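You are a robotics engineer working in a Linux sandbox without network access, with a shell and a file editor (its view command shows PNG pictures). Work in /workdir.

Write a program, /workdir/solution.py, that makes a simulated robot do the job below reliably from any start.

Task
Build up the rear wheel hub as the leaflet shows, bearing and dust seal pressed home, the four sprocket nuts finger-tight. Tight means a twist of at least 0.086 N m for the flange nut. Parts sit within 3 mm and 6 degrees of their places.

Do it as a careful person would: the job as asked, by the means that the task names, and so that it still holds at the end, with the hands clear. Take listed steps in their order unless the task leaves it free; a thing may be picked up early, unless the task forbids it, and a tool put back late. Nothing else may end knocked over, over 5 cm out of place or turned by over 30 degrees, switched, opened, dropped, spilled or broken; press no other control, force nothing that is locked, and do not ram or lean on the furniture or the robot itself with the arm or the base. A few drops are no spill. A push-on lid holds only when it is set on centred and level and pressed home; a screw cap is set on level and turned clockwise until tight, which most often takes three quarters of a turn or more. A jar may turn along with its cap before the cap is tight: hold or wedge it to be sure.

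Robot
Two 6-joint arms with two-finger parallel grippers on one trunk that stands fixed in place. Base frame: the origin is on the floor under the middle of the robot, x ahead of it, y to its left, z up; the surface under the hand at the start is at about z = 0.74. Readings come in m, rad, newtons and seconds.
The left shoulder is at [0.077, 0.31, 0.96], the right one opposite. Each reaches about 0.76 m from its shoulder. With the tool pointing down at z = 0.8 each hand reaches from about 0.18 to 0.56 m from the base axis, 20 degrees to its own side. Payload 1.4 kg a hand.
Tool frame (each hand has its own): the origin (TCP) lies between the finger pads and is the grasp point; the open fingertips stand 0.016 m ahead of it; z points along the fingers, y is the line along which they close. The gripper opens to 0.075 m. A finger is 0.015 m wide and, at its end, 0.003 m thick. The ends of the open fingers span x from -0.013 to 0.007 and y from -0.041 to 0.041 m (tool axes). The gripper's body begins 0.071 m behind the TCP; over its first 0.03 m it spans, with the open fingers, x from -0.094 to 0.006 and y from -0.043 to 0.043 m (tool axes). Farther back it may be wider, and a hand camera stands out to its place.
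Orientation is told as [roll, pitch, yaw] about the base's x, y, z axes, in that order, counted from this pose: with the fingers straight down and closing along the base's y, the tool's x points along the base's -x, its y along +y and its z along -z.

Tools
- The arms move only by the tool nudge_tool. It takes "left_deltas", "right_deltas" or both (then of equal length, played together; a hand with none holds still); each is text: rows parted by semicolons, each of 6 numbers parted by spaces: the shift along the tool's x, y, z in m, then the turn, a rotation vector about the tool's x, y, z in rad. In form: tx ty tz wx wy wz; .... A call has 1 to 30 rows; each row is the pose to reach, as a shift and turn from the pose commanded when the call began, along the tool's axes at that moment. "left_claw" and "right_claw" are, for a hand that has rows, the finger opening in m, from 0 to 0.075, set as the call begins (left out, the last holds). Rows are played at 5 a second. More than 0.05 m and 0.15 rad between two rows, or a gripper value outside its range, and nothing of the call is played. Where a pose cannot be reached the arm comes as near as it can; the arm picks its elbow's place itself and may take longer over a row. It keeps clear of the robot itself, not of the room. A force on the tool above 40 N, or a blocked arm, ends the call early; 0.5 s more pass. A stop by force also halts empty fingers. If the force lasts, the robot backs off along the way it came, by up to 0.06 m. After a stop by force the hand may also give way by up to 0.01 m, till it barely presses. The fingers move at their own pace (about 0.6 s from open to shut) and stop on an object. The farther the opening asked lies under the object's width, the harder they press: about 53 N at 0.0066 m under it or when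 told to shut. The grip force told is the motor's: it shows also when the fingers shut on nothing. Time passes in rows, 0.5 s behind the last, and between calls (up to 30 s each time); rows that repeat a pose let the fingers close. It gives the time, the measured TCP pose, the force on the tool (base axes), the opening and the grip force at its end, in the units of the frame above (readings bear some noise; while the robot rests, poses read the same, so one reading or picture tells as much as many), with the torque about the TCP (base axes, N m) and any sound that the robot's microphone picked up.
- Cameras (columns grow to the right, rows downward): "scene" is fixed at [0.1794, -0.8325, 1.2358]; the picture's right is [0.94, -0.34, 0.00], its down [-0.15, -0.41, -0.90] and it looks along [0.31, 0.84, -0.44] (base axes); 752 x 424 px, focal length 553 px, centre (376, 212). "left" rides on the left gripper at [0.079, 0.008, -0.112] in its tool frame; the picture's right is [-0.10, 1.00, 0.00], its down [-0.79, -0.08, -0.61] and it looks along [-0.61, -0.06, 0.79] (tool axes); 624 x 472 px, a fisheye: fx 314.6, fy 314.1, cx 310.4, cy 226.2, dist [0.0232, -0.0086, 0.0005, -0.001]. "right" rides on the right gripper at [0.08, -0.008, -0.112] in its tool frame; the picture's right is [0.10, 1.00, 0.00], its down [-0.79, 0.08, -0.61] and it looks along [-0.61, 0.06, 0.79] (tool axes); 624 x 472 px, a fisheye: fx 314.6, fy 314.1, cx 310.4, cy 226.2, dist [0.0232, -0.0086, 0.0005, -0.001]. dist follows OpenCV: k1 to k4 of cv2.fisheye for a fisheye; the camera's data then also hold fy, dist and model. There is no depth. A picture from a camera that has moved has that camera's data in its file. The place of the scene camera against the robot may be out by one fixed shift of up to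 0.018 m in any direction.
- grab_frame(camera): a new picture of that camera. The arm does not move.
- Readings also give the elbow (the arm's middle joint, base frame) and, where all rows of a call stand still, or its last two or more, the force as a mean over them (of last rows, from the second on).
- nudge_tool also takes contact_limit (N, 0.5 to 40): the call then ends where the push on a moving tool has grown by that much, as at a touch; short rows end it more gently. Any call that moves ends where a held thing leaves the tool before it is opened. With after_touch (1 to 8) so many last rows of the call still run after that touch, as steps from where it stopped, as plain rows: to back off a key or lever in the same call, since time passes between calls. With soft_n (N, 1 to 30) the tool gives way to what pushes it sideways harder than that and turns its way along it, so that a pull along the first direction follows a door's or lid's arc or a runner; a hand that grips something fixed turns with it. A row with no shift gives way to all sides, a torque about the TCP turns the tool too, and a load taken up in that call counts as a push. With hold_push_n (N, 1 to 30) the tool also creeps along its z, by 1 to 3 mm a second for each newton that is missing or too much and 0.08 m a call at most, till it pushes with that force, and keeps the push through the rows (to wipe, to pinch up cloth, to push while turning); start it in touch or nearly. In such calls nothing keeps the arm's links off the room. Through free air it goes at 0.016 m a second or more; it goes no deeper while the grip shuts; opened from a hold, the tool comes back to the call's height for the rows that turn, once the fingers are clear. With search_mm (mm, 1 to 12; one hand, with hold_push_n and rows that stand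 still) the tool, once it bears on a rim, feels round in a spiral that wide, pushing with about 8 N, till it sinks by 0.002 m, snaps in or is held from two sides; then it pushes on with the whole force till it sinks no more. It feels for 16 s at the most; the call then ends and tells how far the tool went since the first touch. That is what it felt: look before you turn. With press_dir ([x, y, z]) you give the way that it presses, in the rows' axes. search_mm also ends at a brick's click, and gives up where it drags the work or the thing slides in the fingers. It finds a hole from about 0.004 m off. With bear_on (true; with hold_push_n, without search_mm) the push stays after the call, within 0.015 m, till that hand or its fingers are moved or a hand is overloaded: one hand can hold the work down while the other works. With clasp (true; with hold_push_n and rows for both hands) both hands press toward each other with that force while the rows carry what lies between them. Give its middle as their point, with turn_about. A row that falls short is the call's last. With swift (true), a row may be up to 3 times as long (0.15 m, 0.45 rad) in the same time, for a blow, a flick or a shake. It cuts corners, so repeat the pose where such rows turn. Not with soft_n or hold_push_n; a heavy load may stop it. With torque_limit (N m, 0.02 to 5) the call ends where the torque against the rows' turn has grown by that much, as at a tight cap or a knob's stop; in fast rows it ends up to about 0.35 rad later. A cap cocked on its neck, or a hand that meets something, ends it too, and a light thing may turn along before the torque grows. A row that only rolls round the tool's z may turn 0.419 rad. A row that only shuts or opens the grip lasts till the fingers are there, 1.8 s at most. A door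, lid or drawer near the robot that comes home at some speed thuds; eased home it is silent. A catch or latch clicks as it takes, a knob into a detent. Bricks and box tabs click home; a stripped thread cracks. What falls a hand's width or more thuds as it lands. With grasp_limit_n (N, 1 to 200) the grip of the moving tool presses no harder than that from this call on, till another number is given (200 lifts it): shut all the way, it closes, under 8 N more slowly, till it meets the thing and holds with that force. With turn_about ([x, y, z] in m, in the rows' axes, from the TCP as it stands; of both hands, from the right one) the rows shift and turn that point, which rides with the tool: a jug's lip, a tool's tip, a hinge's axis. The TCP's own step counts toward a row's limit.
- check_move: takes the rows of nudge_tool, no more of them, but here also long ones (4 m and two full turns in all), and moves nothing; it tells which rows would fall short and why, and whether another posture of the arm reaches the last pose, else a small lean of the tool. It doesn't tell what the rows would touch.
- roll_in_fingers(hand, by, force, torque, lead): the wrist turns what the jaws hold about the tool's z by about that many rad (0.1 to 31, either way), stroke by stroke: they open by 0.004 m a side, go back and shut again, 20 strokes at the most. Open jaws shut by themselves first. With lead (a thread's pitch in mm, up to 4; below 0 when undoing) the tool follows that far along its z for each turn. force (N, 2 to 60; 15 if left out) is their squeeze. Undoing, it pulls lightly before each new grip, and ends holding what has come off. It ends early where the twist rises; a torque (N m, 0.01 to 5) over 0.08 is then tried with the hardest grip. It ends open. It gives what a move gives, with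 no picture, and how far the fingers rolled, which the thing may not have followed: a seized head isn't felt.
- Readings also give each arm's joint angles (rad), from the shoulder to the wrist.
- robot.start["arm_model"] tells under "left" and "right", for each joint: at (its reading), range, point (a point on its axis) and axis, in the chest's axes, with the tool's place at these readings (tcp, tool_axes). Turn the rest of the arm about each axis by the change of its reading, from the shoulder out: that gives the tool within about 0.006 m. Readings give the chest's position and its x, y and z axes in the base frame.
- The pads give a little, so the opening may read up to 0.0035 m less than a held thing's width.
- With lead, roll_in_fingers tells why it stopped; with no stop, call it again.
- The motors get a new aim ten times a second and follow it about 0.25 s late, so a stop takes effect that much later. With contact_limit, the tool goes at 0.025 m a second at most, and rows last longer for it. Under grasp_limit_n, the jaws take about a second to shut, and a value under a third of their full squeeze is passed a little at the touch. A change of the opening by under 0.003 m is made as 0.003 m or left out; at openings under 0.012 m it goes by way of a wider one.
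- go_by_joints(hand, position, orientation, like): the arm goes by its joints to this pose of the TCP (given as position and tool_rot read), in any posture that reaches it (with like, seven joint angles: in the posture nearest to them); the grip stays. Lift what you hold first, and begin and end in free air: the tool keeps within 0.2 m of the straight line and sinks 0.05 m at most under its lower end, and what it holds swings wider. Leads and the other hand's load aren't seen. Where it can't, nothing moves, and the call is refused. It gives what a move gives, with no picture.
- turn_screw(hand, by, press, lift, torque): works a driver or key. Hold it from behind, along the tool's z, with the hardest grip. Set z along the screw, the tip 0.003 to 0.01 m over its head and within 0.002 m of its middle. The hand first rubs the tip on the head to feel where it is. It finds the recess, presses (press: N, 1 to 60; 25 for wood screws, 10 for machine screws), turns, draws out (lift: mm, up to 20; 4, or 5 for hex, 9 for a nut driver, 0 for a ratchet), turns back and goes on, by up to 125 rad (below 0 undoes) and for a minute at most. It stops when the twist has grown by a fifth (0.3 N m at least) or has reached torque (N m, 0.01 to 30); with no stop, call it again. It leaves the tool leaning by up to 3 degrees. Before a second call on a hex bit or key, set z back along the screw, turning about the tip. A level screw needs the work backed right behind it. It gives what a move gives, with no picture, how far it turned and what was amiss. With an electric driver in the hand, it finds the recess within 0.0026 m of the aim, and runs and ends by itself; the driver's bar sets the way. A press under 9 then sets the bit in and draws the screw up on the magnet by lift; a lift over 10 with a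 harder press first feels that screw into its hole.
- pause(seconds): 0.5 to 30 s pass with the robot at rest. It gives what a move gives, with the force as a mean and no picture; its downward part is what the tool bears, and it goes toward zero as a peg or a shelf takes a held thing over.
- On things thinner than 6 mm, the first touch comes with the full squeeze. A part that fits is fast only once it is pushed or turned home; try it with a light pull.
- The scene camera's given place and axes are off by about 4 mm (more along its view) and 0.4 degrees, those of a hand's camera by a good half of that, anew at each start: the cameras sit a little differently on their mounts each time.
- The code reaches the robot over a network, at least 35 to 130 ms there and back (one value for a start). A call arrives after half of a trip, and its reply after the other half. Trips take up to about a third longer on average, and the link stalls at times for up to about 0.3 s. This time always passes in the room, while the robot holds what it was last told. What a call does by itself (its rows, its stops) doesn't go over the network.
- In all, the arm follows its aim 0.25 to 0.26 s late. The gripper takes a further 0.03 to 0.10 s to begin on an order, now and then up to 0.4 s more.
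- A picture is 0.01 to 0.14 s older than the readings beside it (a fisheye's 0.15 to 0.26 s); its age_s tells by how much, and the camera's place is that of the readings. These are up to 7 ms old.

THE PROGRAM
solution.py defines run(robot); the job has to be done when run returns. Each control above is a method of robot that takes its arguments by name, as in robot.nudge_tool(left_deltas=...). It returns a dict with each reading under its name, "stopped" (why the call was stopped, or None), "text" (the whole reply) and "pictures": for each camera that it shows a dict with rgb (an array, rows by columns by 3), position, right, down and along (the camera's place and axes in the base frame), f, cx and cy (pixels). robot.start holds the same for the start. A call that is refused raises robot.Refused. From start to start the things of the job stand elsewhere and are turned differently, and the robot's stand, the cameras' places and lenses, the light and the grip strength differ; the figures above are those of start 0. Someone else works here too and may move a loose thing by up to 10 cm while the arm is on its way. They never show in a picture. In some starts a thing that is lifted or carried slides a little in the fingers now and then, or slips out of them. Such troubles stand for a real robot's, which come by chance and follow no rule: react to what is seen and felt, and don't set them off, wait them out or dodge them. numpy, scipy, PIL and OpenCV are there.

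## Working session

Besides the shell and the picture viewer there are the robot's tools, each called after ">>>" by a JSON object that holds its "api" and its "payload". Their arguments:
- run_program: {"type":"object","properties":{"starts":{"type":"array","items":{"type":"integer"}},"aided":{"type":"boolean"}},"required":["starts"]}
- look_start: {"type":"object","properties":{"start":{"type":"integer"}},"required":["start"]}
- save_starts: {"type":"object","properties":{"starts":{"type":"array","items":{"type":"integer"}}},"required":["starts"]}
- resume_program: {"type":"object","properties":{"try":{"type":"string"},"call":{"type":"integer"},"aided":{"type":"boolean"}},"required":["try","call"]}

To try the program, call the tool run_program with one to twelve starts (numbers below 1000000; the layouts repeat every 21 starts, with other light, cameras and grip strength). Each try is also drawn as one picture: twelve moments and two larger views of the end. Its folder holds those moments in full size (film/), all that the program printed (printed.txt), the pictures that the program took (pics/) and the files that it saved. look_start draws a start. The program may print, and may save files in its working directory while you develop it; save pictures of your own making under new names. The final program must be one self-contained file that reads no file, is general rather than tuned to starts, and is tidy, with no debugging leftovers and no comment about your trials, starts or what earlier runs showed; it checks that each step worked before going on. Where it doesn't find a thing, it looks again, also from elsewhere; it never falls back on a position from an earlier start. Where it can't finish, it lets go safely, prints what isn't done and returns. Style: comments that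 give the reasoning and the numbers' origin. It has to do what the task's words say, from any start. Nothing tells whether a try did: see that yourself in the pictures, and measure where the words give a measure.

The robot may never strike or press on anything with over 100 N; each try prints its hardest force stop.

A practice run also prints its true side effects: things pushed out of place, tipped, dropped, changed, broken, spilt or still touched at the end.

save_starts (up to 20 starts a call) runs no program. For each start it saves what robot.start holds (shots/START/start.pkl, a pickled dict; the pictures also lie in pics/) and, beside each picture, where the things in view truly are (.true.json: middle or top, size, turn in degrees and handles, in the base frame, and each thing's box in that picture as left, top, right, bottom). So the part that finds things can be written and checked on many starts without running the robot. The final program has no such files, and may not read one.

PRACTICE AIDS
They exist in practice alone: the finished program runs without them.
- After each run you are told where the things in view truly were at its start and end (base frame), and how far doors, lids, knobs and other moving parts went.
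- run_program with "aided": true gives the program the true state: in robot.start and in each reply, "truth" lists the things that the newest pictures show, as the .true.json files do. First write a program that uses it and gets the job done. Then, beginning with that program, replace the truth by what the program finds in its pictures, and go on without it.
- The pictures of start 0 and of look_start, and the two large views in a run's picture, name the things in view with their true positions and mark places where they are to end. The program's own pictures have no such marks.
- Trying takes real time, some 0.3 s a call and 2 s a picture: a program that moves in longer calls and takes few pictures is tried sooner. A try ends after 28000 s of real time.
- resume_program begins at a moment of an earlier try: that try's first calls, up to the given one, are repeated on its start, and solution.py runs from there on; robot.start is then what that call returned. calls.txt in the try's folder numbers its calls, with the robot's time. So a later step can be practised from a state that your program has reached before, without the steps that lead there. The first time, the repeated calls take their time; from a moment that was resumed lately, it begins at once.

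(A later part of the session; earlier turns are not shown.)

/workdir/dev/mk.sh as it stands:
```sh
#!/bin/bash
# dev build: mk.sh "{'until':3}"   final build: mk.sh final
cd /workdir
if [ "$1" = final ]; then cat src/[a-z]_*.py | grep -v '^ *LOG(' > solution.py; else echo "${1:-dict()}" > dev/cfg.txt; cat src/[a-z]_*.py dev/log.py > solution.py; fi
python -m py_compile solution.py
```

```bash
cd /workdir && cat src/c_view.py src/d_arm.py
```

```text
# ---------------------------------------------------------------- pictures and the fitting of shapes to them

SIGHT_STEPS = np.r_[np.arange(1.2, 20, 1.0), np.arange(20, 130, 2.0)] * MM
# The circles of hub and carrier match at any turn, and one edge of a rib is easily taken for the other. So a fit
# is started at each of these turns.
QUARTER_TURN = np.arange(-42, 43, 6) * DEG


def camera_pose(picture):
    left, _, right = np.linalg.svd(np.c_[picture["right"], picture["down"], picture["along"]])
    return rigid(left @ right, picture["position"])


class Fit:
    """Where a shape was found, what the picture alone tells of that, and how well its edges matched."""

    def __init__(self, pose, weight, match, extent):
        self.pose, self.weight, self.match, self.extent = pose, weight, match, extent


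def best_fit(fits):
    return max(fits, key=lambda fit: fit.match)


def recent(method):
    """A property that is kept only for the last few views, to save memory."""
    return property(functools.lru_cache(maxsize=4)(method))


class View:
    """A picture of a hand's fisheye camera, taken at the joint readings `joints`."""

    def __init__(self, picture, arm, joints, opening):
        self.rgb, self.arm, self.joints, self.opening = picture["rgb"], arm, joints, opening
        self.focal = np.array([picture["f"], picture["fy"]])
        self.centre = np.array([picture["cx"], picture["cy"]])
        self.bend = np.r_[np.asarray(picture["dist"])[::-1], 1]
        self.locate()

    def locate(self):
        """Takes up the arm's newest calibration."""
        self.tool = self.arm.true_pose(self.joints)
        self.camera = self.tool @ self.arm.mount()
        self.eye, self.to_camera = self.camera[:3, 3], inverse(self.camera)

    @recent
    def image(self):
        return cv2.GaussianBlur(self.rgb.astype(np.float32), (0, 0), 0.6)

    @recent
    def grain(self):
        """The picture's gradients as complex numbers, squared so that they don't tell which side is the brighter."""
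        blurred = cv2.GaussianBlur(self.image, (0, 0), 1.2)
        slope = (cv2.Sobel(blurred, -1, 1, 0) + 1j * cv2.Sobel(blurred, -1, 0, 1)) / 8
        slope = np.take_along_axis(slope, abs(slope).argmax(axis=2)[..., None], 2)[..., 0]
        return (slope ** 2 / (abs(slope) ** 2 + 4)).astype(np.complex64)

    def colours(self):
        """Masks of the materials. Tones are logarithms counted from the bench's wood, which cancels light and cast."""
        red, green, blue = np.moveaxis(np.log(self.image + 4), -1, 0)
        tone, warmth = np.dstack([red - green, blue - green, green]), (red - blue) * (green > 3.5)
        red, blue, light = np.moveaxis(tone - np.median(tone[warmth >= 0.75 * np.percentile(warmth, 85)], axis=0), -1, 0)
        plain = (blue - red > 0.22) & (red > -0.45)
        return {"wood": (abs(red) < 0.07) & (abs(blue) < 0.09), "plain": plain,
                "black": plain & (light < -0.25), "grey": plain & (light > -0.45),
                "brass": (blue < -0.1) & (blue + red < -0.15) & (red > -0.3), "red": red > 0.35, "green": red < -0.45}

    def past_hand(self):
        """A mask of the pixels that show something else than the hand and the lens's dark corners."""
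        rows, columns = self.rgb.shape[:2]
        pixels = np.stack(np.meshgrid(np.arange(4, columns, 8), np.arange(4, rows, 8)), -1)
        blind = self.behind_hand(self.eye + self.rays(pixels.reshape(-1, 2))).reshape(pixels.shape[:2])
        blind |= length((pixels - self.centre) / self.focal) > 1.05
        return cv2.resize(cv2.dilate(np.uint8(blind), np.ones((3, 3))), (columns, rows), interpolation=cv2.INTER_NEAREST) == 0

    def project(self, points):
        points = apply(self.to_camera, points)
        aside = length(points[..., :2]) + 1e-12
        angle = np.arctan2(aside, points[..., 2])
        scale = angle * np.polyval(self.bend, np.minimum(angle, 1.5) ** 2) / aside
        return points[..., :2] * scale[..., None] * self.focal + self.centre

    def rays(self, pixels):
        flat = (pixels - self.centre) / self.focal
        angle = bent = length(flat) + 1e-12
        for _ in range(4):
            angle = bent / np.polyval(self.bend, angle ** 2)
        rays = np.concatenate([flat * (np.sin(angle) / bent)[..., None], np.cos(angle)[..., None]], -1)
        return rays @ self.camera[:3, :3].T

    def in_frame(self, pixels, margin=5):
        return np.all((pixels > margin) & (pixels < np.array(self.rgb.shape[1::-1]) - 1 - margin), axis=-1)

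    def hidden(self, points, things):
        """Which points lie behind any of the (shape, pose) pairs."""
        toward = self.eye - points
        sight = points[:, None] + (toward / length(toward)[:, None])[:, None] * SIGHT_STEPS[:, None]
        hidden = np.zeros(len(points), bool)
        for shape, pose in things:
            hidden |= shape.contains(apply(inverse(pose), sight)).any(axis=1)
        return hidden

    def behind_hand(self, points):
        toward = self.eye - points
        # The hand lies between 0.06 and 0.2 m from its camera.
        ranges = np.minimum(np.arange(0.06, 0.2, 1.5 * MM), length(toward)[:, None] - MM)
        sight = self.eye - (toward / length(toward)[:, None])[:, None] * ranges[..., None]
        return hand(self.opening).contains(apply(inverse(self.tool), sight)).any(axis=1)

    def seen_edges(self, shape, pose, others, past_hand=True):
        """The shape's edges, in its own frame, that nothing hides."""
        edges = shape.outline(apply(inverse(pose), self.eye))
        edges = edges[self.in_frame(self.project(apply(pose, edges[:, :3])))]
        points = apply(pose, edges[:, :3])
        hidden = self.hidden(points, [(shape, pose), *others])
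        return edges[~(hidden | self.behind_hand(points))] if past_hand else edges[~hidden]

    def trace(self, edges, pose):
        """Points, pixels, the unit normals there and the pixels that each point stands for."""
        points = apply(pose, edges[:, :3])
        pixels = self.project(points)
        along = self.project(points + edges[:, 3:] @ pose[:3, :3].T * 0.1) - pixels
        extent = length(along) + 1e-9
        return points, pixels, along[:, ::-1] * [-1, 1] / extent[:, None], extent * 10

    def nearest_edges(self, pixels, normals, reach):
        """How far along each normal the likeliest step in colour lies, and its contrast."""
        steps = np.arange(-reach - 1, reach + 1.01, 0.5)
        image, colours = self.image, 0
        for aside in (-1, 0, 1):
            spots = (pixels + aside * normals[:, ::-1] * [-1, 1])[:, None] + normals[:, None] * steps[:, None]
            colours = colours + cv2.remap(image, spots.astype(np.float32), None, cv2.INTER_CUBIC) / 3
        slope = length(colours[:, 2:] - colours[:, :-2])
        before, here, after, steps = slope[:, :-2], slope[:, 1:-1], slope[:, 2:], steps[2:-2]
        merit = np.where((here >= before) & (here > after), np.sqrt(here) * np.exp(-(steps / reach) ** 2), 0)
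        best = np.arange(len(merit)), merit.argmax(axis=1)
        peak = 0.25 * (before[best] - after[best]) / np.minimum(before[best] - 2 * here[best] + after[best], -1e-6)
        brightness = colours[:, 2:-2][best].mean(axis=1)
        return steps[best[1]] + np.clip(peak, -0.5, 0.5), (merit[best] > 0) * here[best] / (3 + 0.03 * brightness)

    def fit(self, shape, guess, doubt, others=(), reach=4, past_hand=True):
        """Moves the shape from `guess` (standard deviations `doubt`) until its edges lie on the picture's."""
        pose, prior = guess, np.diag(1 / doubt ** 2)
        reaches = [r for r in (12, 9, 7, 5, 4, 3) if r <= reach] + [2.5, 2, 2, 1.5, 1.5]
        for count, reach in enumerate(reaches):
            if count in (0, len(reaches) - 3):
                edges = self.seen_edges(shape, pose, others, past_hand)
            if len(edges) < 8:
                return Fit(guess, np.zeros((6, 6)), 0.0, 0.0)
            points, pixels, normals, extent = self.trace(edges, pose)
            miss, contrast = self.nearest_edges(pixels, normals, reach)
            slopes = np.stack([((self.project(points + 1e-5 * axis) - pixels) * normals).sum(1) for axis in np.eye(3)], 1) / 1e-5
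            jacobian = np.c_[slopes, np.cross(points - pose[:3, 3], slopes)]
            # An edge is good to a quarter of a pixel over stretches of 15 pixels: about one unit of weight a pixel.
            weights = extent * np.minimum(contrast, 1) / (1 + (miss / (0.3 * reach)) ** 2) * min(1, (2 / reach) ** 2)
            weight, pull = jacobian.T @ (jacobian * weights[:, None]), jacobian.T @ (weights * miss)
            # Blur and chamfers blunt a part's apparent size by some 0.15 mm, and so the range that follows from it.
            ray = np.r_[pose[:3, 3] - self.eye, 0, 0, 0] * 0.15 * MM / shape.radius
            keep = np.eye(6) - np.outer(weight @ ray, ray) / (1 + ray @ weight @ ray)
            weight, pull = keep @ weight, keep @ pull
            pose = moved(pose, np.linalg.solve(weight + prior, pull - prior @ offset(guess, pose)))
        hits = np.minimum(contrast, 1) * np.exp(-(miss / 0.8) ** 2)
        return Fit(pose, weight, np.average(hits, weights=extent), extent.sum())

    def slide(self, shape, pose, radius, others=(), past_hand=True):
        """The pose swung about the camera, by up to `radius` pixels, to where its edges match best."""
        edges = self.seen_edges(shape, pose, others, past_hand)
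        if len(edges) < 8:
            return pose
        points, pixels, normals, extent = self.trace(edges, pose)
        field, score = np.pad(self.grain, radius), 0
        for (u, v), normal, size in zip(np.round(pixels).astype(int), normals, extent):
            score = score + size * (field[v:v + 2 * radius + 1, u:u + 2 * radius + 1] * complex(normal[0], -normal[1]) ** 2).real
        best = np.array(np.unravel_index(score.argmax(), score.shape)[::-1]) - radius
        ray = points.mean(axis=0) - self.eye
        slopes = [self.project(self.eye + ray + 1e-5 * np.cross(axis, ray)) - self.project(self.eye + ray) for axis in np.eye(3)]
        swing = np.linalg.pinv(np.transpose(slopes) / 1e-5, rcond=1e-3) @ best
        return shift(*self.eye) @ turn(*swing) @ shift(*-self.eye) @ pose

    def seek(self, shape, guess, pixels):
        """The best fit of the hub or the carrier within so many pixels of a guess that is poor in range, tilt and turn."""
        doubt = spread(20, 20, 4, 6)
        starts = [shift(*(guess[:3, 3] - self.eye) * share) @ guess for share in (-0.1, 0, 0.1)]
        rough = best_fit(self.fit(shape, self.slide(shape, start, pixels), doubt, reach=9) for start in starts)
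        return best_fit(self.fit(shape, rough.pose @ turn(z=yaw), doubt, reach=5) for yaw in QUARTER_TURN)

# ---------------------------------------------------------------- the arms

SHOULDERS = {"left": np.array([0.06, 0.3, 0.96]), "right": np.array([0.06, -0.3, 0.96])}
# From the arm's model: shoulder offset, upper arm, forearm (across, along), wrist, and the TCP
# along and beside the roll axis.
SHOULDER, UPPER, FORE, WRIST, REACH, ASIDE = 0.02, 0.264, (0.06, 0.245), 0.074, 0.1663, 0.044
FORE_LENGTH, FORE_ANGLE = np.hypot(*FORE), np.arctan2(*FORE)
# The elbow stays bent by 0.36 rad: nearer the stretch, the joints' friction reads as a force that stops the arm.
LIMITS = np.array([[-1.7, -0.6, FORE_ANGLE + 0.36, -1.5, -1.2, -2.0], [1.7, 1.9, 2.6, 1.5, 1.2, 2.0]])
STIFFNESS = np.array([80.0, 80.0, 80.0, 10.0, 10.0, 10.0])
# What may be amiss with an arm, as standard deviations: the zero of each joint, the sag of
# three joints, the place and the tilt of its foot, and the camera's seat (shift, turn).
ERROR_SIZES = np.r_[np.array([1.5, 1.5, 1.5, 4, 2, 4, 0.4, 0.4, 0.6]) * DEG, [12 * MM] * 3, [0.7 * DEG] * 2,
                    np.array([1.5, 1.5, 3.5]) * MM, [0.25 * DEG] * 3]


def forward(joints):
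    """The TCP's pose, from the shoulder, for one set of joint angles or a stack of them."""
    swing, upper, elbow, pitch, side, roll = np.moveaxis(joints, -1, 0)
    fore, wrist = upper + elbow - FORE_ANGLE, upper + elbow + pitch
    out = SHOULDER + UPPER * np.sin(upper) + FORE_LENGTH * np.sin(fore) + WRIST * np.sin(wrist)
    up = UPPER * np.cos(upper) + FORE_LENGTH * np.cos(fore) + WRIST * np.cos(wrist)
    axes = (Rotation.from_euler("ZYX", np.stack([swing, wrist, side], -1)) * Rotation.from_rotvec(roll[..., None] * UP)).as_matrix()
    pose = np.zeros(axes.shape[:-2] + (4, 4))
    pose[..., :3, :3], pose[..., 3, 3] = axes, 1
    pose[..., :3, 3] = np.stack([out * np.cos(swing), out * np.sin(swing), up], -1) + axes @ [ASIDE, 0, REACH]
    return pose


def backward(pose):
    """The joint angles, elbow up, for a pose from the shoulder; a stretched arm if it is too far."""
    x, z = pose[..., :3, 0], pose[..., :3, 2]
    wrist = pose[..., :3, 3] - ASIDE * x - REACH * z
    swing = heading(wrist)
    ahead = np.stack([np.cos(swing), np.sin(swing), 0 * swing], -1)
    slope = np.arctan2(dot(z, ahead), z[..., 2]) % (2 * np.pi)
    out, up = dot(wrist, ahead) - SHOULDER - WRIST * np.sin(slope), wrist[..., 2] - WRIST * np.cos(slope)
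    bend = np.arccos(np.clip((out ** 2 + up ** 2 - UPPER ** 2 - FORE_LENGTH ** 2) / (2 * UPPER * FORE_LENGTH), -1, 1))
    upper = np.arctan2(out, up) - np.arctan2(FORE_LENGTH * np.sin(bend), UPPER + FORE_LENGTH * np.cos(bend))
    level = np.cos(slope)[..., None] * ahead - np.sin(slope)[..., None] * UP
    side, roll = np.arcsin(dot(z, np.cross(ahead, UP))), np.arctan2(dot(np.cross(level, x), z), dot(level, x))
    return np.stack([swing, upper, bend + FORE_ANGLE, slope - upper - bend - FORE_ANGLE, side, roll], -1)


def joint_errors(joints, errors):
    """What the joints truly have over their readings: their zeros, and a sag with the links' weight."""
    upper, fore, wrist = np.moveaxis(np.sin(np.cumsum(joints[..., 1:4], -1) - [0, FORE_ANGLE, 0]), -1, 0)
    elbow, none = fore + 0.4 * wrist, 0 * wrist
    return errors[:6] + np.stack([none, errors[6] * (1.5 * upper + elbow), errors[7] * elbow, errors[8] * wrist, none, none], -1)


def jacobian(joints):
    return offset(forward(joints), forward(joints + 1e-5 * np.eye(6))).T / 1e-5


class Arm:
    """One arm with its camera. Poses are true ones; joint angles are as the motors read them."""

    def __init__(self, robot, side, readings):
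        self.robot, self.side, self.readings = robot, side, readings
        self.errors = np.zeros(len(ERROR_SIZES))
        self.given_mount = inverse(self.read_pose()) @ camera_pose(robot.start["pictures"][side])
        self.aim, self.adrift, self.snapped = self.joints(), True, False

    # -- what the arm reads, and where it truly is

    def read_pose(self):
        axes = Rotation.from_euler("xyz", self.readings[self.side + "_tool_rot"]).as_matrix() @ DOWNWARD
        return rigid(axes, self.readings[self.side + "_position"])

    def joints(self, read=None):
        return backward(shift(*-SHOULDERS[self.side]) @ (self.read_pose() if read is None else read))

    def opening(self):
        return self.readings[self.side + "_grip_width"]

    def foot(self, errors):
        return shift(*SHOULDERS[self.side] + errors[9:12]) @ turn(*errors[12:14])

    def mount(self, errors=None):
        errors = self.errors if errors is None else errors
        return self.given_mount @ shift(*errors[14:17]) @ turn(*errors[17:20])

    def true_pose(self, joints, errors=None):
        errors = self.errors if errors is None else errors
        return self.foot(errors) @ forward(joints + joint_errors(joints, errors))

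    def pose(self):
        return self.true_pose(self.joints())

    def solve(self, pose):
        true = backward(inverse(self.foot(self.errors)) @ pose)
        return true - joint_errors(true - self.errors[:6], self.errors)

    def slack(self, pose):
        """How many radians the tightest joint has to spare at this pose; below 0 it is out of reach."""
        joints = self.solve(pose)
        # The elbow has to stay bent both as it is read and as it truly is.
        least = LIMITS[0] + [0, 0, max(-self.errors[2], 0), 0, 0, 0]
        return np.minimum(joints - least, LIMITS[1] - joints).min(axis=-1)

    # -- moving

    def play(self, path, claw=None, **options):
        """Commands a list of joint angles, one a row. Returns why the call stopped early, if it did."""
        for first in range(0, len(path), 30):
            rows = np.array(path[first:first + 30])
            steps = offset(np.eye(4), inverse(forward(self.aim)) @ forward(rows))
            options[self.side + "_deltas"] = "; ".join(" ".join(f"{value:.5f}" for value in step) for step in steps)
            if claw is not None:
                options[self.side + "_claw"] = float(np.clip(claw, 0, 0.075))
            reply = self.robot.nudge_tool(**options)
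            self.readings.update(reply)
            # A push fit snaps as it takes and pops as it lets go.
            for sound in re.findall(r"\b(snap|pop)\b", reply["text"]):
                self.snapped = sound == "snap"
            self.adrift |= bool(reply["stopped"]) or "out of reach" in reply["text"]
            self.aim = self.joints() if "the measured one" in reply["text"] else rows[-1]
            if reply["stopped"]:
                return reply["stopped"]
        return None

    def anchor(self):
        """Rows count from the commanded pose, which is unsure after a stop. In free air, this sets it anew."""
        pose, joints = shift(*SHOULDERS[self.side]) @ forward(self.aim), self.readings[self.side + "_joint angles"]
        angles = Rotation.from_matrix(pose[:3, :3] @ DOWNWARD).as_euler("xyz")
        # If the pose is refused, the arm stays adrift and this is tried again at the next one.
        with contextlib.suppress(self.robot.Refused):
            self.readings.update(self.robot.go_by_joints(hand=self.side, position=pose[:3, 3].tolist(), orientation=angles.tolist(), like=list(joints)))
            self.adrift = False

    def rows_to(self, joints, pace=35 * MM, start=None):
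        """Even steps of the joints, short enough for the limits of a row (0.05 m, 0.15 rad)."""
        start = self.aim if start is None else start
        for count in itertools.count(1):
            path = np.linspace(start, joints, count + 1)
            poses = forward(path)
            steps = offset(poses[:-1], poses[1:])
            if length(steps[:, :3]).max() <= pace and length(steps[:, 3:]).max() <= 0.14:
                return list(path[1:])

    def look(self):
        picture = self.robot.grab_frame(camera=self.side)["pictures"][self.side]
        return View(picture, self, self.joints(camera_pose(picture) @ inverse(self.given_mount)), self.opening())


class Calibration:
    """Finds both arms' errors from pictures of their own fingers and of parts that stand on the bench."""

    def __init__(self, arms):
        self.arms, self.sightings, self.finger_sightings, self.landmarks = arms, [], [], {}

    @staticmethod
    def whitener(fit, floor):
        """Scales a pose's residual to unit variance; `floor` is what the model itself leaves unexplained."""
        return np.linalg.inv(np.linalg.cholesky(np.linalg.inv(fit.weight + np.diag(1 / spread(300, 300, 90, 90) ** 2)) + np.diag(floor ** 2)))

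    def add(self, view, fit, part):
        self.landmarks.setdefault(part, np.r_[fit.pose[:2, 3], yaw_of(fit.pose)])
        self.sightings.append((view.arm, view.joints, view.to_camera @ fit.pose, self.whitener(fit, spread(0.7, 0.7, 0.15, 0.15)), part))

    def add_fingers(self, view):
        shape = fingers(view.opening)
        fit = view.fit(shape, view.slide(shape, view.tool, 12, past_hand=False), spread(4, 4, 0.3, 0.3), reach=5, past_hand=False)
        if fit.match > 0.6:
            self.finger_sightings.append((view.arm, view.tool, view.to_camera @ fit.pose, self.whitener(fit, spread(0.1, 0.1, 0.05, 0.05))))

    def residuals(self, values):
        count = len(ERROR_SIZES)
        poses = {part: upright((x, y, TABLE), yaw) for part, (x, y, yaw) in zip(self.landmarks, values[len(self.arms) * count:].reshape(-1, 3))}
        blocks = []
        for index, arm in enumerate(self.arms):
            errors = values[index * count:(index + 1) * count]
            mount = arm.mount(errors)
            blocks += [white @ offset(tool, tool @ mount @ seen) for who, tool, seen, white in self.finger_sightings if who is arm]
            own = [sighting[1:] for sighting in self.sightings if sighting[0] is arm]
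            if own:
                joints, seen, white, parts = zip(*own)
                miss = offset(np.array([poses[part] for part in parts]), arm.true_pose(np.array(joints), errors) @ mount @ np.array(seen))
                miss[:, 5] = wrapped(miss[:, 5], np.pi / 2)
                blocks += list(np.einsum("nij,nj->ni", white, miss))
        return np.array(blocks)

    def solve(self):
        values = np.concatenate([arm.errors for arm in self.arms] + list(self.landmarks.values()))
        prior = np.r_[np.tile(1 / ERROR_SIZES ** 2, len(self.arms)), np.zeros(3 * len(self.landmarks))]
        for count in range(4):
            miss = self.residuals(values)
            slopes = np.stack([(self.residuals(values + step) - miss).ravel() for step in 1e-6 * np.eye(len(values))], 1) / 1e-6
            # Once the estimate is near, a sighting that disagrees with the rest counts for less.
            weights = np.repeat(1 / (1 + (miss ** 2).sum(axis=1) / 25 * (count > 0)), 6)
            values = values - np.linalg.solve(slopes.T @ (slopes * weights[:, None]) + np.diag(prior + 1),
                                              slopes.T @ (weights * miss.ravel()) + prior * values)
        for arm in self.arms:
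            arm.errors, values = np.split(values, [len(ERROR_SIZES)])
        for part, (x, y, yaw) in zip(list(self.landmarks), values.reshape(-1, 3)):
            self.landmarks[part], part.pose = np.array([x, y, yaw]), upright((x, y, TABLE), yaw)
        return (miss ** 2).sum(axis=1)
```

```bash
cd /workdir && bash dev/mk.sh "dict()" && free -m && (nohup bash -c 'for i in $(seq 1 400); do echo $(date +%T) $(free -m | awk "/Mem/{print \$3,\$7}") $(ps -eo rss --sort=-rss | sed -n 2p); sleep 20; done' > /tmp/mem.txt 2>&1 &)
```

```text
               total        used        free      shared  buff/cache   available
Mem:            3984         393        3207          13         641        3591
Swap:              0           0           0
```

>>> {"api": "run_program", "payload": {"starts": [42,43,44,46,48,52,56,57,58,60,61,87], "aided": true}}

```text
start 42: the program ran to its end; ended at 2259 s after 1066 calls; force stops 0; side effects: none; picture: runs/045_start42/film.png
truly, at the start (base frame, m): rear wheel hub middle [0.508, -0.075, 0.771], turned -90.0 degrees; black distance tube middle [0.596, 0.18, 0.757], turned 103.0 degrees; rubber damper middle [0.36, -0.022, 0.751], turned 45.0 degrees; rubber damper middle [0.44, 0.304, 0.751], turned -37.0 degrees; rubber damper middle [0.587, 0.267, 0.751], turned -96.0 degrees; rubber damper middle [0.492, 0.192, 0.751], turned 77.0 degrees; sprocket carrier middle [0.383, -0.255, 0.761], turned -160.0 degrees; chain sprocket middle [0.574, -0.279, 0.752], turned -68.0 degrees; silver axle collar middle [0.619, -0.077, 0.751], turned 1.0 degrees; wheel bearing middle [0.407, 0.089, 0.746], turned 108.0 degrees; green dust seal middle [0.534, 0.118, 0.744], turned -27.0 degrees; flange nut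 middle [0.623, -0.032, 0.746], turned 98.0 degrees; flange nut middle [0.401, -0.134, 0.746], turned 1.0 degrees; flange nut middle [0.663, -0.137, 0.746], turned 136.0 degrees; flange nut middle [0.443, -0.374, 0.746], turned -75.0 degrees
truly, at the end (base frame, m): rear wheel hub middle [0.41, -0.043, 0.771], turned -92.0 degrees; sprocket carrier middle [0.411, -0.043, 0.806], turned 177.0 degrees; chain sprocket middle [0.411, -0.042, 0.813], turned -93.0 degrees; silver axle collar middle [0.637, -0.112, 0.751], turned 39.0 degrees; wheel bearing middle [0.41, -0.043, 0.796], turned 0.0 degrees; green dust seal middle [0.411, -0.043, 0.819], turned -70.0 degrees; flange nut middle [0.381, -0.009, 0.822], turned -179.0 degrees; flange nut middle [0.378, -0.073, 0.822], turned 177.0 degrees; flange nut middle [0.441, -0.076, 0.822], turned 104.0 degrees; flange nut middle [0.445, -0.013, 0.822], turned -5.0 degrees
Setback: the hub isn't where it was
Setback: the fingers don't get round the nut
Setback: the nut isn't where it was
Setback: the nut doesn't go in
Setback: the collar slipped out of the fingers
Setback: no way to take the collar
Setback: no way to take the collar
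Setback: no way to take the collar
Setback: no way to take the collar
Setback: no way to take the collar
Setback: no way to take the collar
Not done: collar t=2259

start 43: the program ran to its end; ended at 1893 s after 878 calls; force stops 0; side effects: none; picture: runs/045_start43/film.png
truly, at the start (base frame, m): rear wheel hub middle [0.521, 0.033, 0.771], turned -78.0 degrees; black distance tube middle [0.593, 0.425, 0.757], turned -112.0 degrees; rubber damper middle [0.681, 0.281, 0.751], turned 113.0 degrees; rubber damper middle [0.461, 0.378, 0.751], turned -100.0 degrees; rubber damper middle [0.574, 0.218, 0.751], turned -31.0 degrees; rubber damper middle [0.379, 0.303, 0.751], turned 126.0 degrees; sprocket carrier middle [0.553, -0.446, 0.761], turned -38.0 degrees; chain sprocket middle [0.572, -0.225, 0.752], turned -65.0 degrees; silver axle collar middle [0.646, 0.121, 0.751], turned 52.0 degrees; wheel bearing middle [0.345, -0.14, 0.746], turned 74.0 degrees; green dust seal middle [0.385, 0.142, 0.744], turned -129.0 degrees; flange nut middle [0.422, -0.252, 0.746], turned -15.0 degrees; flange nut middle [0.411, -0.344, 0.746], turned -28.0 degrees; flange nut middle [0.393, -0.145, 0.746], turned 106.0 degrees; flange nut middle [0.367, -0.293, 0.746], turned 66.0 degrees
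truly, at the end (base frame, m): rear wheel hub middle [0.386, -0.021, 0.771], turned -77.0 degrees; sprocket carrier middle [0.386, -0.022, 0.806], turned -79.0 degrees; chain sprocket middle [0.386, -0.022, 0.813], turned -78.0 degrees; silver axle collar middle [0.386, -0.021, 0.826], turned -7.0 degrees; green dust seal middle [0.386, -0.022, 0.819], turned -143.0 degrees; flange nut middle [0.361, -0.059, 0.822], turned 59.0 degrees; flange nut middle [0.411, 0.016, 0.822], turned 62.0 degrees; flange nut middle [0.423, -0.047, 0.822], turned 172.0 degrees; flange nut middle [0.349, 0.003, 0.822], turned -170.0 degrees
ALL DONE t=1893

start 44: the program ran to its end; ended at 2255 s after 1052 calls; force stops 0; side effects: none; picture: runs/045_start44/film.png
truly, at the start (base frame, m): rear wheel hub middle [0.55, -0.037, 0.771], turned 75.0 degrees; black distance tube middle [0.425, -0.118, 0.757], turned -39.0 degrees; rubber damper middle [0.539, 0.142, 0.751], turned -64.0 degrees; rubber damper middle [0.408, 0.24, 0.751], turned -116.0 degrees; rubber damper middle [0.71, 0.139, 0.751], turned -166.0 degrees; rubber damper middle [0.612, 0.241, 0.751], turned 137.0 degrees; sprocket carrier middle [0.484, -0.26, 0.761], turned -86.0 degrees; chain sprocket middle [0.654, -0.28, 0.752], turned -77.0 degrees; silver axle collar middle [0.623, 0.109, 0.751], turned 10.0 degrees; wheel bearing middle [0.434, 0.122, 0.746], turned 176.0 degrees; green dust seal middle [0.399, -0.036, 0.744], turned 143.0 degrees; flange nut middle [0.703, -0.476, 0.746], turned -3.0 degrees; flange nut middle [0.505, -0.432, 0.746], turned 85.0 degrees; flange nut middle [0.49, -0.533, 0.746], turned 161.0 degrees; flange nut middle [0.391, -0.178, 0.746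], turned 130.0 degrees
truly, at the end (base frame, m): rear wheel hub middle [0.414, -0.072, 0.771], turned 72.0 degrees; sprocket carrier middle [0.414, -0.071, 0.806], turned -19.0 degrees; chain sprocket middle [0.414, -0.071, 0.813], turned -19.0 degrees; silver axle collar middle [0.414, -0.071, 0.826], turned 11.0 degrees; green dust seal middle [0.414, -0.071, 0.819], turned 86.0 degrees; flange nut middle [0.454, -0.051, 0.822], turned 112.0 degrees; flange nut middle [0.394, -0.031, 0.822], turned 178.0 degrees; flange nut middle [0.434, -0.112, 0.822], turned -14.0 degrees; flange nut middle [0.374, -0.091, 0.822], turned -68.0 degrees
Setback: the seal isn't where it was
Setback: the sprocket has to be taken another way
ALL DONE t=2255

start 46: the program ran to its end; ended at 2135 s after 1057 calls; force stops 0; side effects: none; picture: runs/045_start46/film.png
truly, at the start (base frame, m): rear wheel hub middle [0.498, -0.128, 0.771], turned -83.0 degrees; black distance tube middle [0.56, -0.011, 0.757], turned 131.0 degrees; rubber damper middle [0.681, 0.054, 0.751], turned 24.0 degrees; rubber damper middle [0.449, 0.233, 0.751], turned 157.0 degrees; rubber damper middle [0.67, -0.111, 0.751], turned 142.0 degrees; rubber damper middle [0.576, 0.207, 0.751], turned -44.0 degrees; sprocket carrier middle [0.439, -0.311, 0.761], turned 23.0 degrees; chain sprocket middle [0.653, -0.325, 0.752], turned -70.0 degrees; silver axle collar middle [0.693, -0.03, 0.751], turned 147.0 degrees; wheel bearing middle [0.532, 0.289, 0.746], turned 48.0 degrees; green dust seal middle [0.453, 0.093, 0.744], turned -22.0 degrees; flange nut middle [0.37, -0.084, 0.746], turned 70.0 degrees; flange nut middle [0.505, -0.449, 0.746], turned -74.0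 degrees; flange nut middle [0.486, -0.533, 0.746], turned 67.0 degrees; flange nut middle [0.504, -0.568, 0.746], turned -82.0 degrees
truly, at the end (base frame, m): rear wheel hub middle [0.437, -0.151, 0.771], turned -84.0 degrees; rubber damper middle [0.466, -0.176, 0.789], turned -40.0 degrees; rubber damper middle [0.461, -0.122, 0.789], turned 51.0 degrees; rubber damper middle [0.408, -0.127, 0.789], turned 141.0 degrees; rubber damper middle [0.413, -0.18, 0.789], turned -130.0 degrees; sprocket carrier middle [0.437, -0.151, 0.806], turned 5.0 degrees; chain sprocket middle [0.436, -0.15, 0.813], turned 5.0 degrees; silver axle collar middle [0.437, -0.151, 0.826], turned 103.0 degrees; wheel bearing middle [0.437, -0.151, 0.796], turned -7.0 degrees; green dust seal middle [0.437, -0.151, 0.819], turned -27.0 degrees; flange nut middle [0.471, -0.18, 0.822], turned 156.0 degrees; flange nut middle [0.466, -0.117, 0.822], turned -16.0 degrees; flange nut middle [0.407, -0.186, 0.822], turned 94.0 degrees; flange nut middle [0.402, -0.122, 0.822], turned -76.0 degrees
ALL DONE t=2135

start 48: the program ran to its end; ended at 2256 s after 1154 calls; force stops 3, the hardest at 41 N; side effects: none; picture: runs/045_start48/film.png
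truly, at the start (base frame, m): rear wheel hub middle [0.583, -0.114, 0.771], turned -94.0 degrees; black distance tube middle [0.366, -0.111, 0.757], turned 47.0 degrees; rubber damper middle [0.45, -0.005, 0.751], turned -163.0 degrees; rubber damper middle [0.428, 0.191, 0.751], turned -27.0 degrees; rubber damper middle [0.565, 0.26, 0.751], turned -85.0 degrees; rubber damper middle [0.668, 0.102, 0.751], turned -152.0 degrees; sprocket carrier middle [0.414, -0.286, 0.761], turned -80.0 degrees; chain sprocket middle [0.653, -0.325, 0.752], turned -70.0 degrees; silver axle collar middle [0.578, 0.096, 0.751], turned -24.0 degrees; wheel bearing middle [0.404, -0.175, 0.746], turned 101.0 degrees; green dust seal middle [0.548, -0.311, 0.744], turned -120.0 degrees; flange nut middle [0.482, -0.427, 0.746], turned -109.0 degrees; flange nut middle [0.402, -0.561, 0.746], turned 136.0 degrees; flange nut middle [0.657, -0.467, 0.746], turned -170.0 degrees; flange nut middle [0.434, -0.389, 0.746], turned 2.0 degrees
truly, at the end (base frame, m): rear wheel hub middle [0.414, -0.135, 0.771], turned -95.0 degrees; sprocket carrier middle [0.413, -0.135, 0.805], turned -96.0 degrees; chain sprocket middle [0.412, -0.134, 0.813], turned -96.0 degrees; silver axle collar middle [0.413, -0.134, 0.826], turned 28.0 degrees; green dust seal middle [0.413, -0.135, 0.819], turned -150.0 degrees; flange nut middle [0.448, -0.106, 0.822], turned -20.0 degrees; flange nut middle [0.441, -0.17, 0.822], turned -136.0 degrees; flange nut middle [0.378, -0.163, 0.822], turned -79.0 degrees; flange nut middle [0.384, -0.1, 0.822], turned 111.0 degrees
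Setback: the damper slipped out of the fingers
Setback: the damper doesn't go in
Setback: stopped in row 9 (right hand): the force on the tool passed its limit at 40 N (the readings are from after the
ALL DONE t=2256

start 52: the program ran to its end; ended at 2028 s after 939 calls; force stops 0; side effects: none; picture: runs/045_start52/film.png
truly, at the start (base frame, m): rear wheel hub middle [0.542, -0.06, 0.771], turned 41.0 degrees; black distance tube middle [0.428, 0.109, 0.757], turned 77.0 degrees; rubber damper middle [0.546, 0.214, 0.751], turned 106.0 degrees; rubber damper middle [0.36, 0.316, 0.751], turned -164.0 degrees; rubber damper middle [0.497, 0.113, 0.751], turned 130.0 degrees; rubber damper middle [0.653, 0.266, 0.751], turned -169.0 degrees; sprocket carrier middle [0.399, -0.262, 0.761], turned 166.0 degrees; chain sprocket middle [0.598, -0.271, 0.752], turned -70.0 degrees; silver axle collar middle [0.375, 0.135, 0.751], turned 44.0 degrees; wheel bearing middle [0.367, -0.127, 0.746], turned -58.0 degrees; green dust seal middle [0.517, 0.334, 0.744], turned -63.0 degrees; flange nut middle [0.447, -0.473, 0.746], turned 53.0 degrees; flange nut middle [0.494, -0.415, 0.746], turned 69.0 degrees; flange nut middle [0.364, 0.005, 0.746], turned -97.0 degrees; flange nut middle [0.569, -0.47, 0.746], turned -3.0 degrees
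truly, at the end (base frame, m): rear wheel hub middle [0.38, -0.09, 0.771], turned 39.0 degrees; sprocket carrier middle [0.379, -0.089, 0.805], turned -142.0 degrees; chain sprocket middle [0.379, -0.089, 0.813], turned 38.0 degrees; silver axle collar middle [0.379, -0.089, 0.826], turned -21.0 degrees; green dust seal middle [0.379, -0.089, 0.819], turned -1.0 degrees; flange nut middle [0.335, -0.084, 0.822], turned 153.0 degrees; flange nut middle [0.424, -0.095, 0.822], turned 169.0 degrees; flange nut middle [0.374, -0.134, 0.822], turned -134.0 degrees; flange nut middle [0.385, -0.045, 0.822], turned 117.0 degrees
Setback: the grip on the collar is 0.0 mm wide
ALL DONE t=2028

start 56: the program ran to its end; ended at 1977 s after 948 calls; force stops 0; side effects: none; picture: runs/045_start56/film.png
truly, at the start (base frame, m): rear wheel hub middle [0.437, -0.022, 0.771], turned 85.0 degrees; black distance tube middle [0.658, -0.04, 0.757], turned 81.0 degrees; rubber damper middle [0.589, -0.012, 0.751], turned -77.0 degrees; rubber damper middle [0.363, 0.117, 0.751], turned 66.0 degrees; rubber damper middle [0.661, 0.222, 0.751], turned 94.0 degrees; rubber damper middle [0.377, 0.248, 0.751], turned -32.0 degrees; sprocket carrier middle [0.376, -0.305, 0.761], turned -176.0 degrees; chain sprocket middle [0.603, -0.275, 0.752], turned -70.0 degrees; silver axle collar middle [0.541, 0.221, 0.751], turned -49.0 degrees; wheel bearing middle [0.605, 0.095, 0.746], turned 173.0 degrees; green dust seal middle [0.526, 0.1, 0.744], turned -96.0 degrees; flange nut middle [0.41, -0.487, 0.746], turned 126.0 degrees; flange nut middle [0.556, -0.422, 0.746], turned -23.0 degrees; flange nut middle [0.467, -0.313, 0.746], turned 56.0 degrees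; flange nut middle [0.457, -0.411, 0.746], turned 3.0 degrees
truly, at the end (base frame, m): rear wheel hub middle [0.371, -0.014, 0.771], turned 86.0 degrees; sprocket carrier middle [0.37, -0.014, 0.806], turned -95.0 degrees; chain sprocket middle [0.369, -0.013, 0.813], turned -95.0 degrees; silver axle collar middle [0.369, -0.013, 0.826], turned -66.0 degrees; green dust seal middle [0.37, -0.014, 0.819], turned -161.0 degrees; flange nut middle [0.341, 0.021, 0.822], turned -101.0 degrees; flange nut middle [0.404, 0.015, 0.822], turned -177.0 degrees; flange nut middle [0.335, -0.042, 0.822], turned 123.0 degrees; flange nut middle [0.398, -0.048, 0.822], turned 112.0 degrees
ALL DONE t=1977

start 57: the program ran to its end; ended at 1877 s after 911 calls; force stops 0; side effects: none; picture: runs/045_start57/film.png
truly, at the start (base frame, m): rear wheel hub middle [0.473, -0.033, 0.771], turned 94.0 degrees; black distance tube middle [0.502, 0.078, 0.757], turned -131.0 degrees; rubber damper middle [0.337, 0.178, 0.751], turned -26.0 degrees; rubber damper middle [0.405, 0.385, 0.751], turned -45.0 degrees; rubber damper middle [0.471, 0.155, 0.751], turned 111.0 degrees; rubber damper middle [0.63, 0.334, 0.751], turned -106.0 degrees; sprocket carrier middle [0.371, -0.221, 0.761], turned -91.0 degrees; chain sprocket middle [0.553, -0.225, 0.752], turned -70.0 degrees; silver axle collar middle [0.382, 0.098, 0.751], turned 47.0 degrees; wheel bearing middle [0.528, 0.226, 0.746], turned 11.0 degrees; green dust seal middle [0.403, 0.28, 0.744], turned -32.0 degrees; flange nut middle [0.407, -0.378, 0.746], turned -167.0 degrees; flange nut middle [0.339, -0.365, 0.746], turned -174.0 degrees; flange nut middle [0.276, -0.188,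 0.746], turned -127.0 degrees; flange nut middle [0.375, -0.304, 0.746], turned 0.0 degrees
truly, at the end (base frame, m): rear wheel hub middle [0.37, -0.023, 0.771], turned 95.0 degrees; sprocket carrier middle [0.369, -0.023, 0.806], turned -86.0 degrees; chain sprocket middle [0.368, -0.022, 0.813], turned -86.0 degrees; silver axle collar middle [0.369, -0.022, 0.826], turned -84.0 degrees; green dust seal middle [0.369, -0.023, 0.819], turned -55.0 degrees; flange nut middle [0.398, 0.011, 0.822], turned -56.0 degrees; flange nut middle [0.335, 0.007, 0.822], turned -53.0 degrees; flange nut middle [0.339, -0.057, 0.822], turned -59.0 degrees; flange nut middle [0.403, -0.052, 0.822], turned 59.0 degrees
ALL DONE t=1876

start 58: the program ran to its end; ended at 2168 s after 1025 calls; force stops 1, the hardest at 44 N; side effects: none; picture: runs/045_start58/film.png
truly, at the start (base frame, m): rear wheel hub middle [0.425, 0.01, 0.771], turned 167.0 degrees; black distance tube middle [0.333, 0.169, 0.757], turned -63.0 degrees; rubber damper middle [0.462, 0.199, 0.751], turned -113.0 degrees; rubber damper middle [0.698, 0.246, 0.751], turned -103.0 degrees; rubber damper middle [0.593, -0.018, 0.751], turned -162.0 degrees; rubber damper middle [0.573, 0.344, 0.751], turned -156.0 degrees; sprocket carrier middle [0.433, -0.245, 0.761], turned -90.0 degrees; chain sprocket middle [0.603, -0.275, 0.752], turned -70.0 degrees; silver axle collar middle [0.556, 0.232, 0.751], turned 3.0 degrees; wheel bearing middle [0.6, -0.132, 0.746], turned 169.0 degrees; green dust seal middle [0.568, 0.079, 0.744], turned -123.0 degrees; flange nut middle [0.33, -0.29, 0.746], turned -71.0 degrees; flange nut middle [0.406, -0.119, 0.746], turned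 124.0 degrees; flange nut middle [0.502, -0.104, 0.746], turned 50.0 degrees; flange nut middle [0.469, -0.419, 0.746], turned 34.0 degrees
truly, at the end (base frame, m): rear wheel hub middle [0.365, -0.029, 0.771], turned 167.0 degrees; sprocket carrier middle [0.364, -0.029, 0.805], turned -14.0 degrees; chain sprocket middle [0.363, -0.029, 0.813], turned -104.0 degrees; silver axle collar middle [0.364, -0.029, 0.826], turned 153.0 degrees; green dust seal middle [0.364, -0.029, 0.819], turned 119.0 degrees; flange nut middle [0.34, 0.009, 0.822], turned 4.0 degrees; flange nut middle [0.402, -0.006, 0.822], turned -60.0 degrees; flange nut middle [0.325, -0.053, 0.822], turned 180.0 degrees; flange nut middle [0.387, -0.068, 0.822], turned 114.0 degrees
Setback: the bearing has to be taken another way
Setback: the damper has to be taken another way
Setback: the fingers don't get round the nut
Setback: the collar slipped out of the fingers
ALL DONE t=2168

start 60: the program ran to its end; ended at 2145 s after 1035 calls; force stops 0; side effects: none; picture: runs/045_start60/film.png
truly, at the start (base frame, m): rear wheel hub middle [0.574, -0.022, 0.771], turned -168.0 degrees; black distance tube middle [0.541, 0.255, 0.757], turned 76.0 degrees; rubber damper middle [0.398, -0.134, 0.751], turned -115.0 degrees; rubber damper middle [0.369, 0.049, 0.751], turned -4.0 degrees; rubber damper middle [0.507, 0.354, 0.751], turned -157.0 degrees; rubber damper middle [0.483, 0.174, 0.751], turned 23.0 degrees; sprocket carrier middle [0.395, -0.271, 0.761], turned 95.0 degrees; chain sprocket middle [0.603, -0.275, 0.752], turned -70.0 degrees; silver axle collar middle [0.357, 0.229, 0.751], turned -76.0 degrees; wheel bearing middle [0.43,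 -0.016, 0.746], turned 52.0 degrees; green dust seal middle [0.608, 0.161, 0.744], turned -102.0 degrees; flange nut middle [0.38, -0.403, 0.746], turned -91.0 degrees; flange nut middle [0.449, -0.439, 0.746], turned 86.0 degrees; flange nut middle [0.622, -0.493, 0.746], turned -82.0 degrees; flange nut middle [0.524, -0.501, 0.746], turned -40.0 degrees
truly, at the end (base frame, m): rear wheel hub middle [0.375, -0.081, 0.771], turned -168.0 degrees; sprocket carrier middle [0.374, -0.082, 0.806], turned 102.0 degrees; chain sprocket middle [0.374, -0.081, 0.813], turned 12.0 degrees; silver axle collar middle [0.373, -0.081, 0.826], turned 145.0 degrees; green dust seal middle [0.374, -0.082, 0.819], turned -42.0 degrees; flange nut middle [0.349, -0.119, 0.822], turned -20.0 degrees; flange nut middle [0.398, -0.044, 0.822], turned 150.0 degrees; flange nut middle [0.411, -0.106, 0.822], turned -13.0 degrees; flange nut middle [0.336, -0.057, 0.822], turned -174.0 degrees
Setback: the bearing slipped out of the fingers
ALL DONE t=2145

start 61: the program ran to its end; ended at 2155 s after 962 calls; force stops 0; side effects: none; picture: runs/045_start61/film.png
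truly, at the start (base frame, m): rear wheel hub middle [0.407, -0.015, 0.771], turned 0.0 degrees; black distance tube middle [0.483, 0.241, 0.757], turned -138.0 degrees; rubber damper middle [0.397, 0.28, 0.751], turned -27.0 degrees; rubber damper middle [0.742, 0.263, 0.751], turned 23.0 degrees; rubber damper middle [0.539, 0.121, 0.751], turned 96.0 degrees; rubber damper middle [0.543, -0.009, 0.751], turned 16.0 degrees; sprocket carrier middle [0.417, -0.23, 0.761], turned -71.0 degrees; chain sprocket middle [0.603, -0.225, 0.752], turned -70.0 degrees; silver axle collar middle [0.608, 0.148, 0.751], turned 170.0 degrees; wheel bearing middle [0.433, 0.13, 0.746], turned 49.0 degrees; green dust seal middle [0.652, -0.017, 0.744], turned -64.0 degrees; flange nut middle [0.408, -0.356, 0.746], turned 152.0 degrees; flange nut middle [0.471, -0.443, 0.746], turned 110.0 degrees; flange nut middle [0.591, -0.387, 0.746], turned 75.0 degrees; flange nut middle [0.405, -0.43, 0.746], turned 59.0 degrees
truly, at the end (base frame, m): rear wheel hub middle [0.388, -0.016, 0.771], turned -3.0 degrees; sprocket carrier middle [0.388, -0.016, 0.806], turned -94.0 degrees; chain sprocket middle [0.388, -0.016, 0.813], turned -94.0 degrees; silver axle collar middle [0.388, -0.016, 0.826], turned -142.0 degrees; green dust seal middle [0.388, -0.016, 0.819], turned -13.0 degrees; flange nut middle [0.354, -0.046, 0.822], turned -120.0 degrees; flange nut middle [0.358, 0.018, 0.822], turned -114.0 degrees; flange nut middle [0.417, -0.05, 0.822], turned 61.0 degrees; flange nut middle [0.422, 0.013, 0.822], turned -179.0 degrees
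ALL DONE t=2155

start 87: the program ran to its end; ended at 2431 s after 1249 calls; force stops 0; side effects: none; picture: runs/045_start87/film.png
truly, at the start (base frame, m): rear wheel hub middle [0.648, 0.052, 0.771], turned -172.0 degrees; black distance tube middle [0.511, 0.258, 0.757], turned 60.0 degrees; rubber damper middle [0.687, 0.421, 0.751], turned 26.0 degrees; rubber damper middle [0.513, 0.17, 0.751], turned 8.0 degrees; rubber damper middle [0.606, 0.227, 0.751], turned -144.0 degrees; rubber damper middle [0.556, 0.368, 0.751], turned 145.0 degrees; sprocket carrier middle [0.468, -0.155, 0.761], turned 86.0 degrees; chain sprocket middle [0.663, -0.239, 0.75], turned -74.0 degrees; silver axle collar middle [0.743, 0.25, 0.751], turned 21.0 degrees; wheel bearing middle [0.475, 0.077, 0.746], turned -12.0 degrees; green dust seal middle [0.441, 0.205, 0.744], turned 75.0 degrees; flange nut middle [0.528, -0.248, 0.746], turned 128.0 degrees; flange nut middle [0.464, 0.018, 0.746], turned -167.0 degrees; flange nut middle [0.762, 0.066, 0.746], turned 103.0 degrees; flange nut middle [0.535, -0.349, 0.746], turned -96.0 degrees
truly, at the end (base frame, m): rear wheel hub middle [0.452, -0.178, 0.771], turned -174.0 degrees; sprocket carrier middle [0.452, -0.177, 0.805], turned 95.0 degrees; chain sprocket middle [0.451, -0.177, 0.813], turned 5.0 degrees; silver axle collar middle [0.451, -0.177, 0.826], turned 37.0 degrees; green dust seal middle [0.452, -0.177, 0.819], turned -75.0 degrees; flange nut middle [0.423, -0.211, 0.822], turned -147.0 degrees; flange nut middle [0.486, -0.206, 0.822], turned -30.0 degrees; flange nut middle [0.48, -0.143, 0.822], turned 159.0 degrees; flange nut middle [0.417, -0.148, 0.822],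 turned 40.0 degrees
Setback: the hub isn't where it was
Setback: the damper isn't where it was
Setback: the damper has to be taken another way
Setback: the fingers don't get round the sprocket
Setback: the fingers don't get round the sprocket
Setback: the fingers don't get round the sprocket
Setback: the sprocket slipped out of the fingers
Setback: the sprocket slipped out of the fingers
ALL DONE t=2431
```

```bash
cd /workdir; sort -k2 -n /tmp/mem.txt | tail -2; grep -n "CHECKPOINT 15" runs/045_start42/log.txt; awk '/CHECKPOINT 15/{f=1} f' runs/045_start42/log.txt | cut -c1-220 | head -50
```

```text
08:55:25 2825 1159 254712
08:56:05 2829 1155 265576
449:#1046 t2214 CHECKPOINT 15
#1046 t2214 CHECKPOINT 15
#1047 t2217 ferry collar right lean 0.56 cost 0.78 [622.7 -73.7] -> [420.0 -220.0]
#1054 t2238 sight collar m 0.55 moved [0.4 0.1 0.4 0.0 0.0 1.0] z 0.4
#1056 t2241 sight collar m 0.47 moved [0.0 -0.0 0.9 0.0 0.0 -0.1] z 0.9
#1056 t2241 miss [-2.1 -1.4 -1.5 -0.2 0.3 -0.2]
#1058 t2243 sight collar m 0.56 moved [-0.3 0.8 0.9 0.0 0.0 1.4] z 0.9
#1058 t2243 miss [-1.1 0.5 -1.2 -0.0 0.4 1.6]
#1060 t2245 grip w21.6 m 0.59 off [-0.1 0.7 -1.4 0.1 0.2 1.5]
#1061 t2248   said: stopped in row 7 (right hand): the held thing left the tool; the commanded pose is now the measured one
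#1061 t2248 >> Setback: the collar slipped out of the fingers
#1065 t2253 identify collar [642.5 -112.5] -> 1 [-14.  45.] [0.32, 0.59] TRUE ('[-5.5 0.5 -2.0]', 90, 'h27')
#1065 t2253 patch collar [642.5 -112.5] s 0.64 m 0.59
#1065 t2253 find collar [ 0.623 -0.076] []
#1065 t2253 >> Setback: no way to take the collar
#1065 t2253 >> Setback: no way to take the collar
#1065 t2253 >> Setback: no way to take the collar
#1065 t2253 >> Setback: no way to take the collar
#1065 t2253 >> Setback: no way to take the collar
#1065 t2253 >> Setback: no way to take the collar
#1066 t2259 >> Not done: collar t=2259
```

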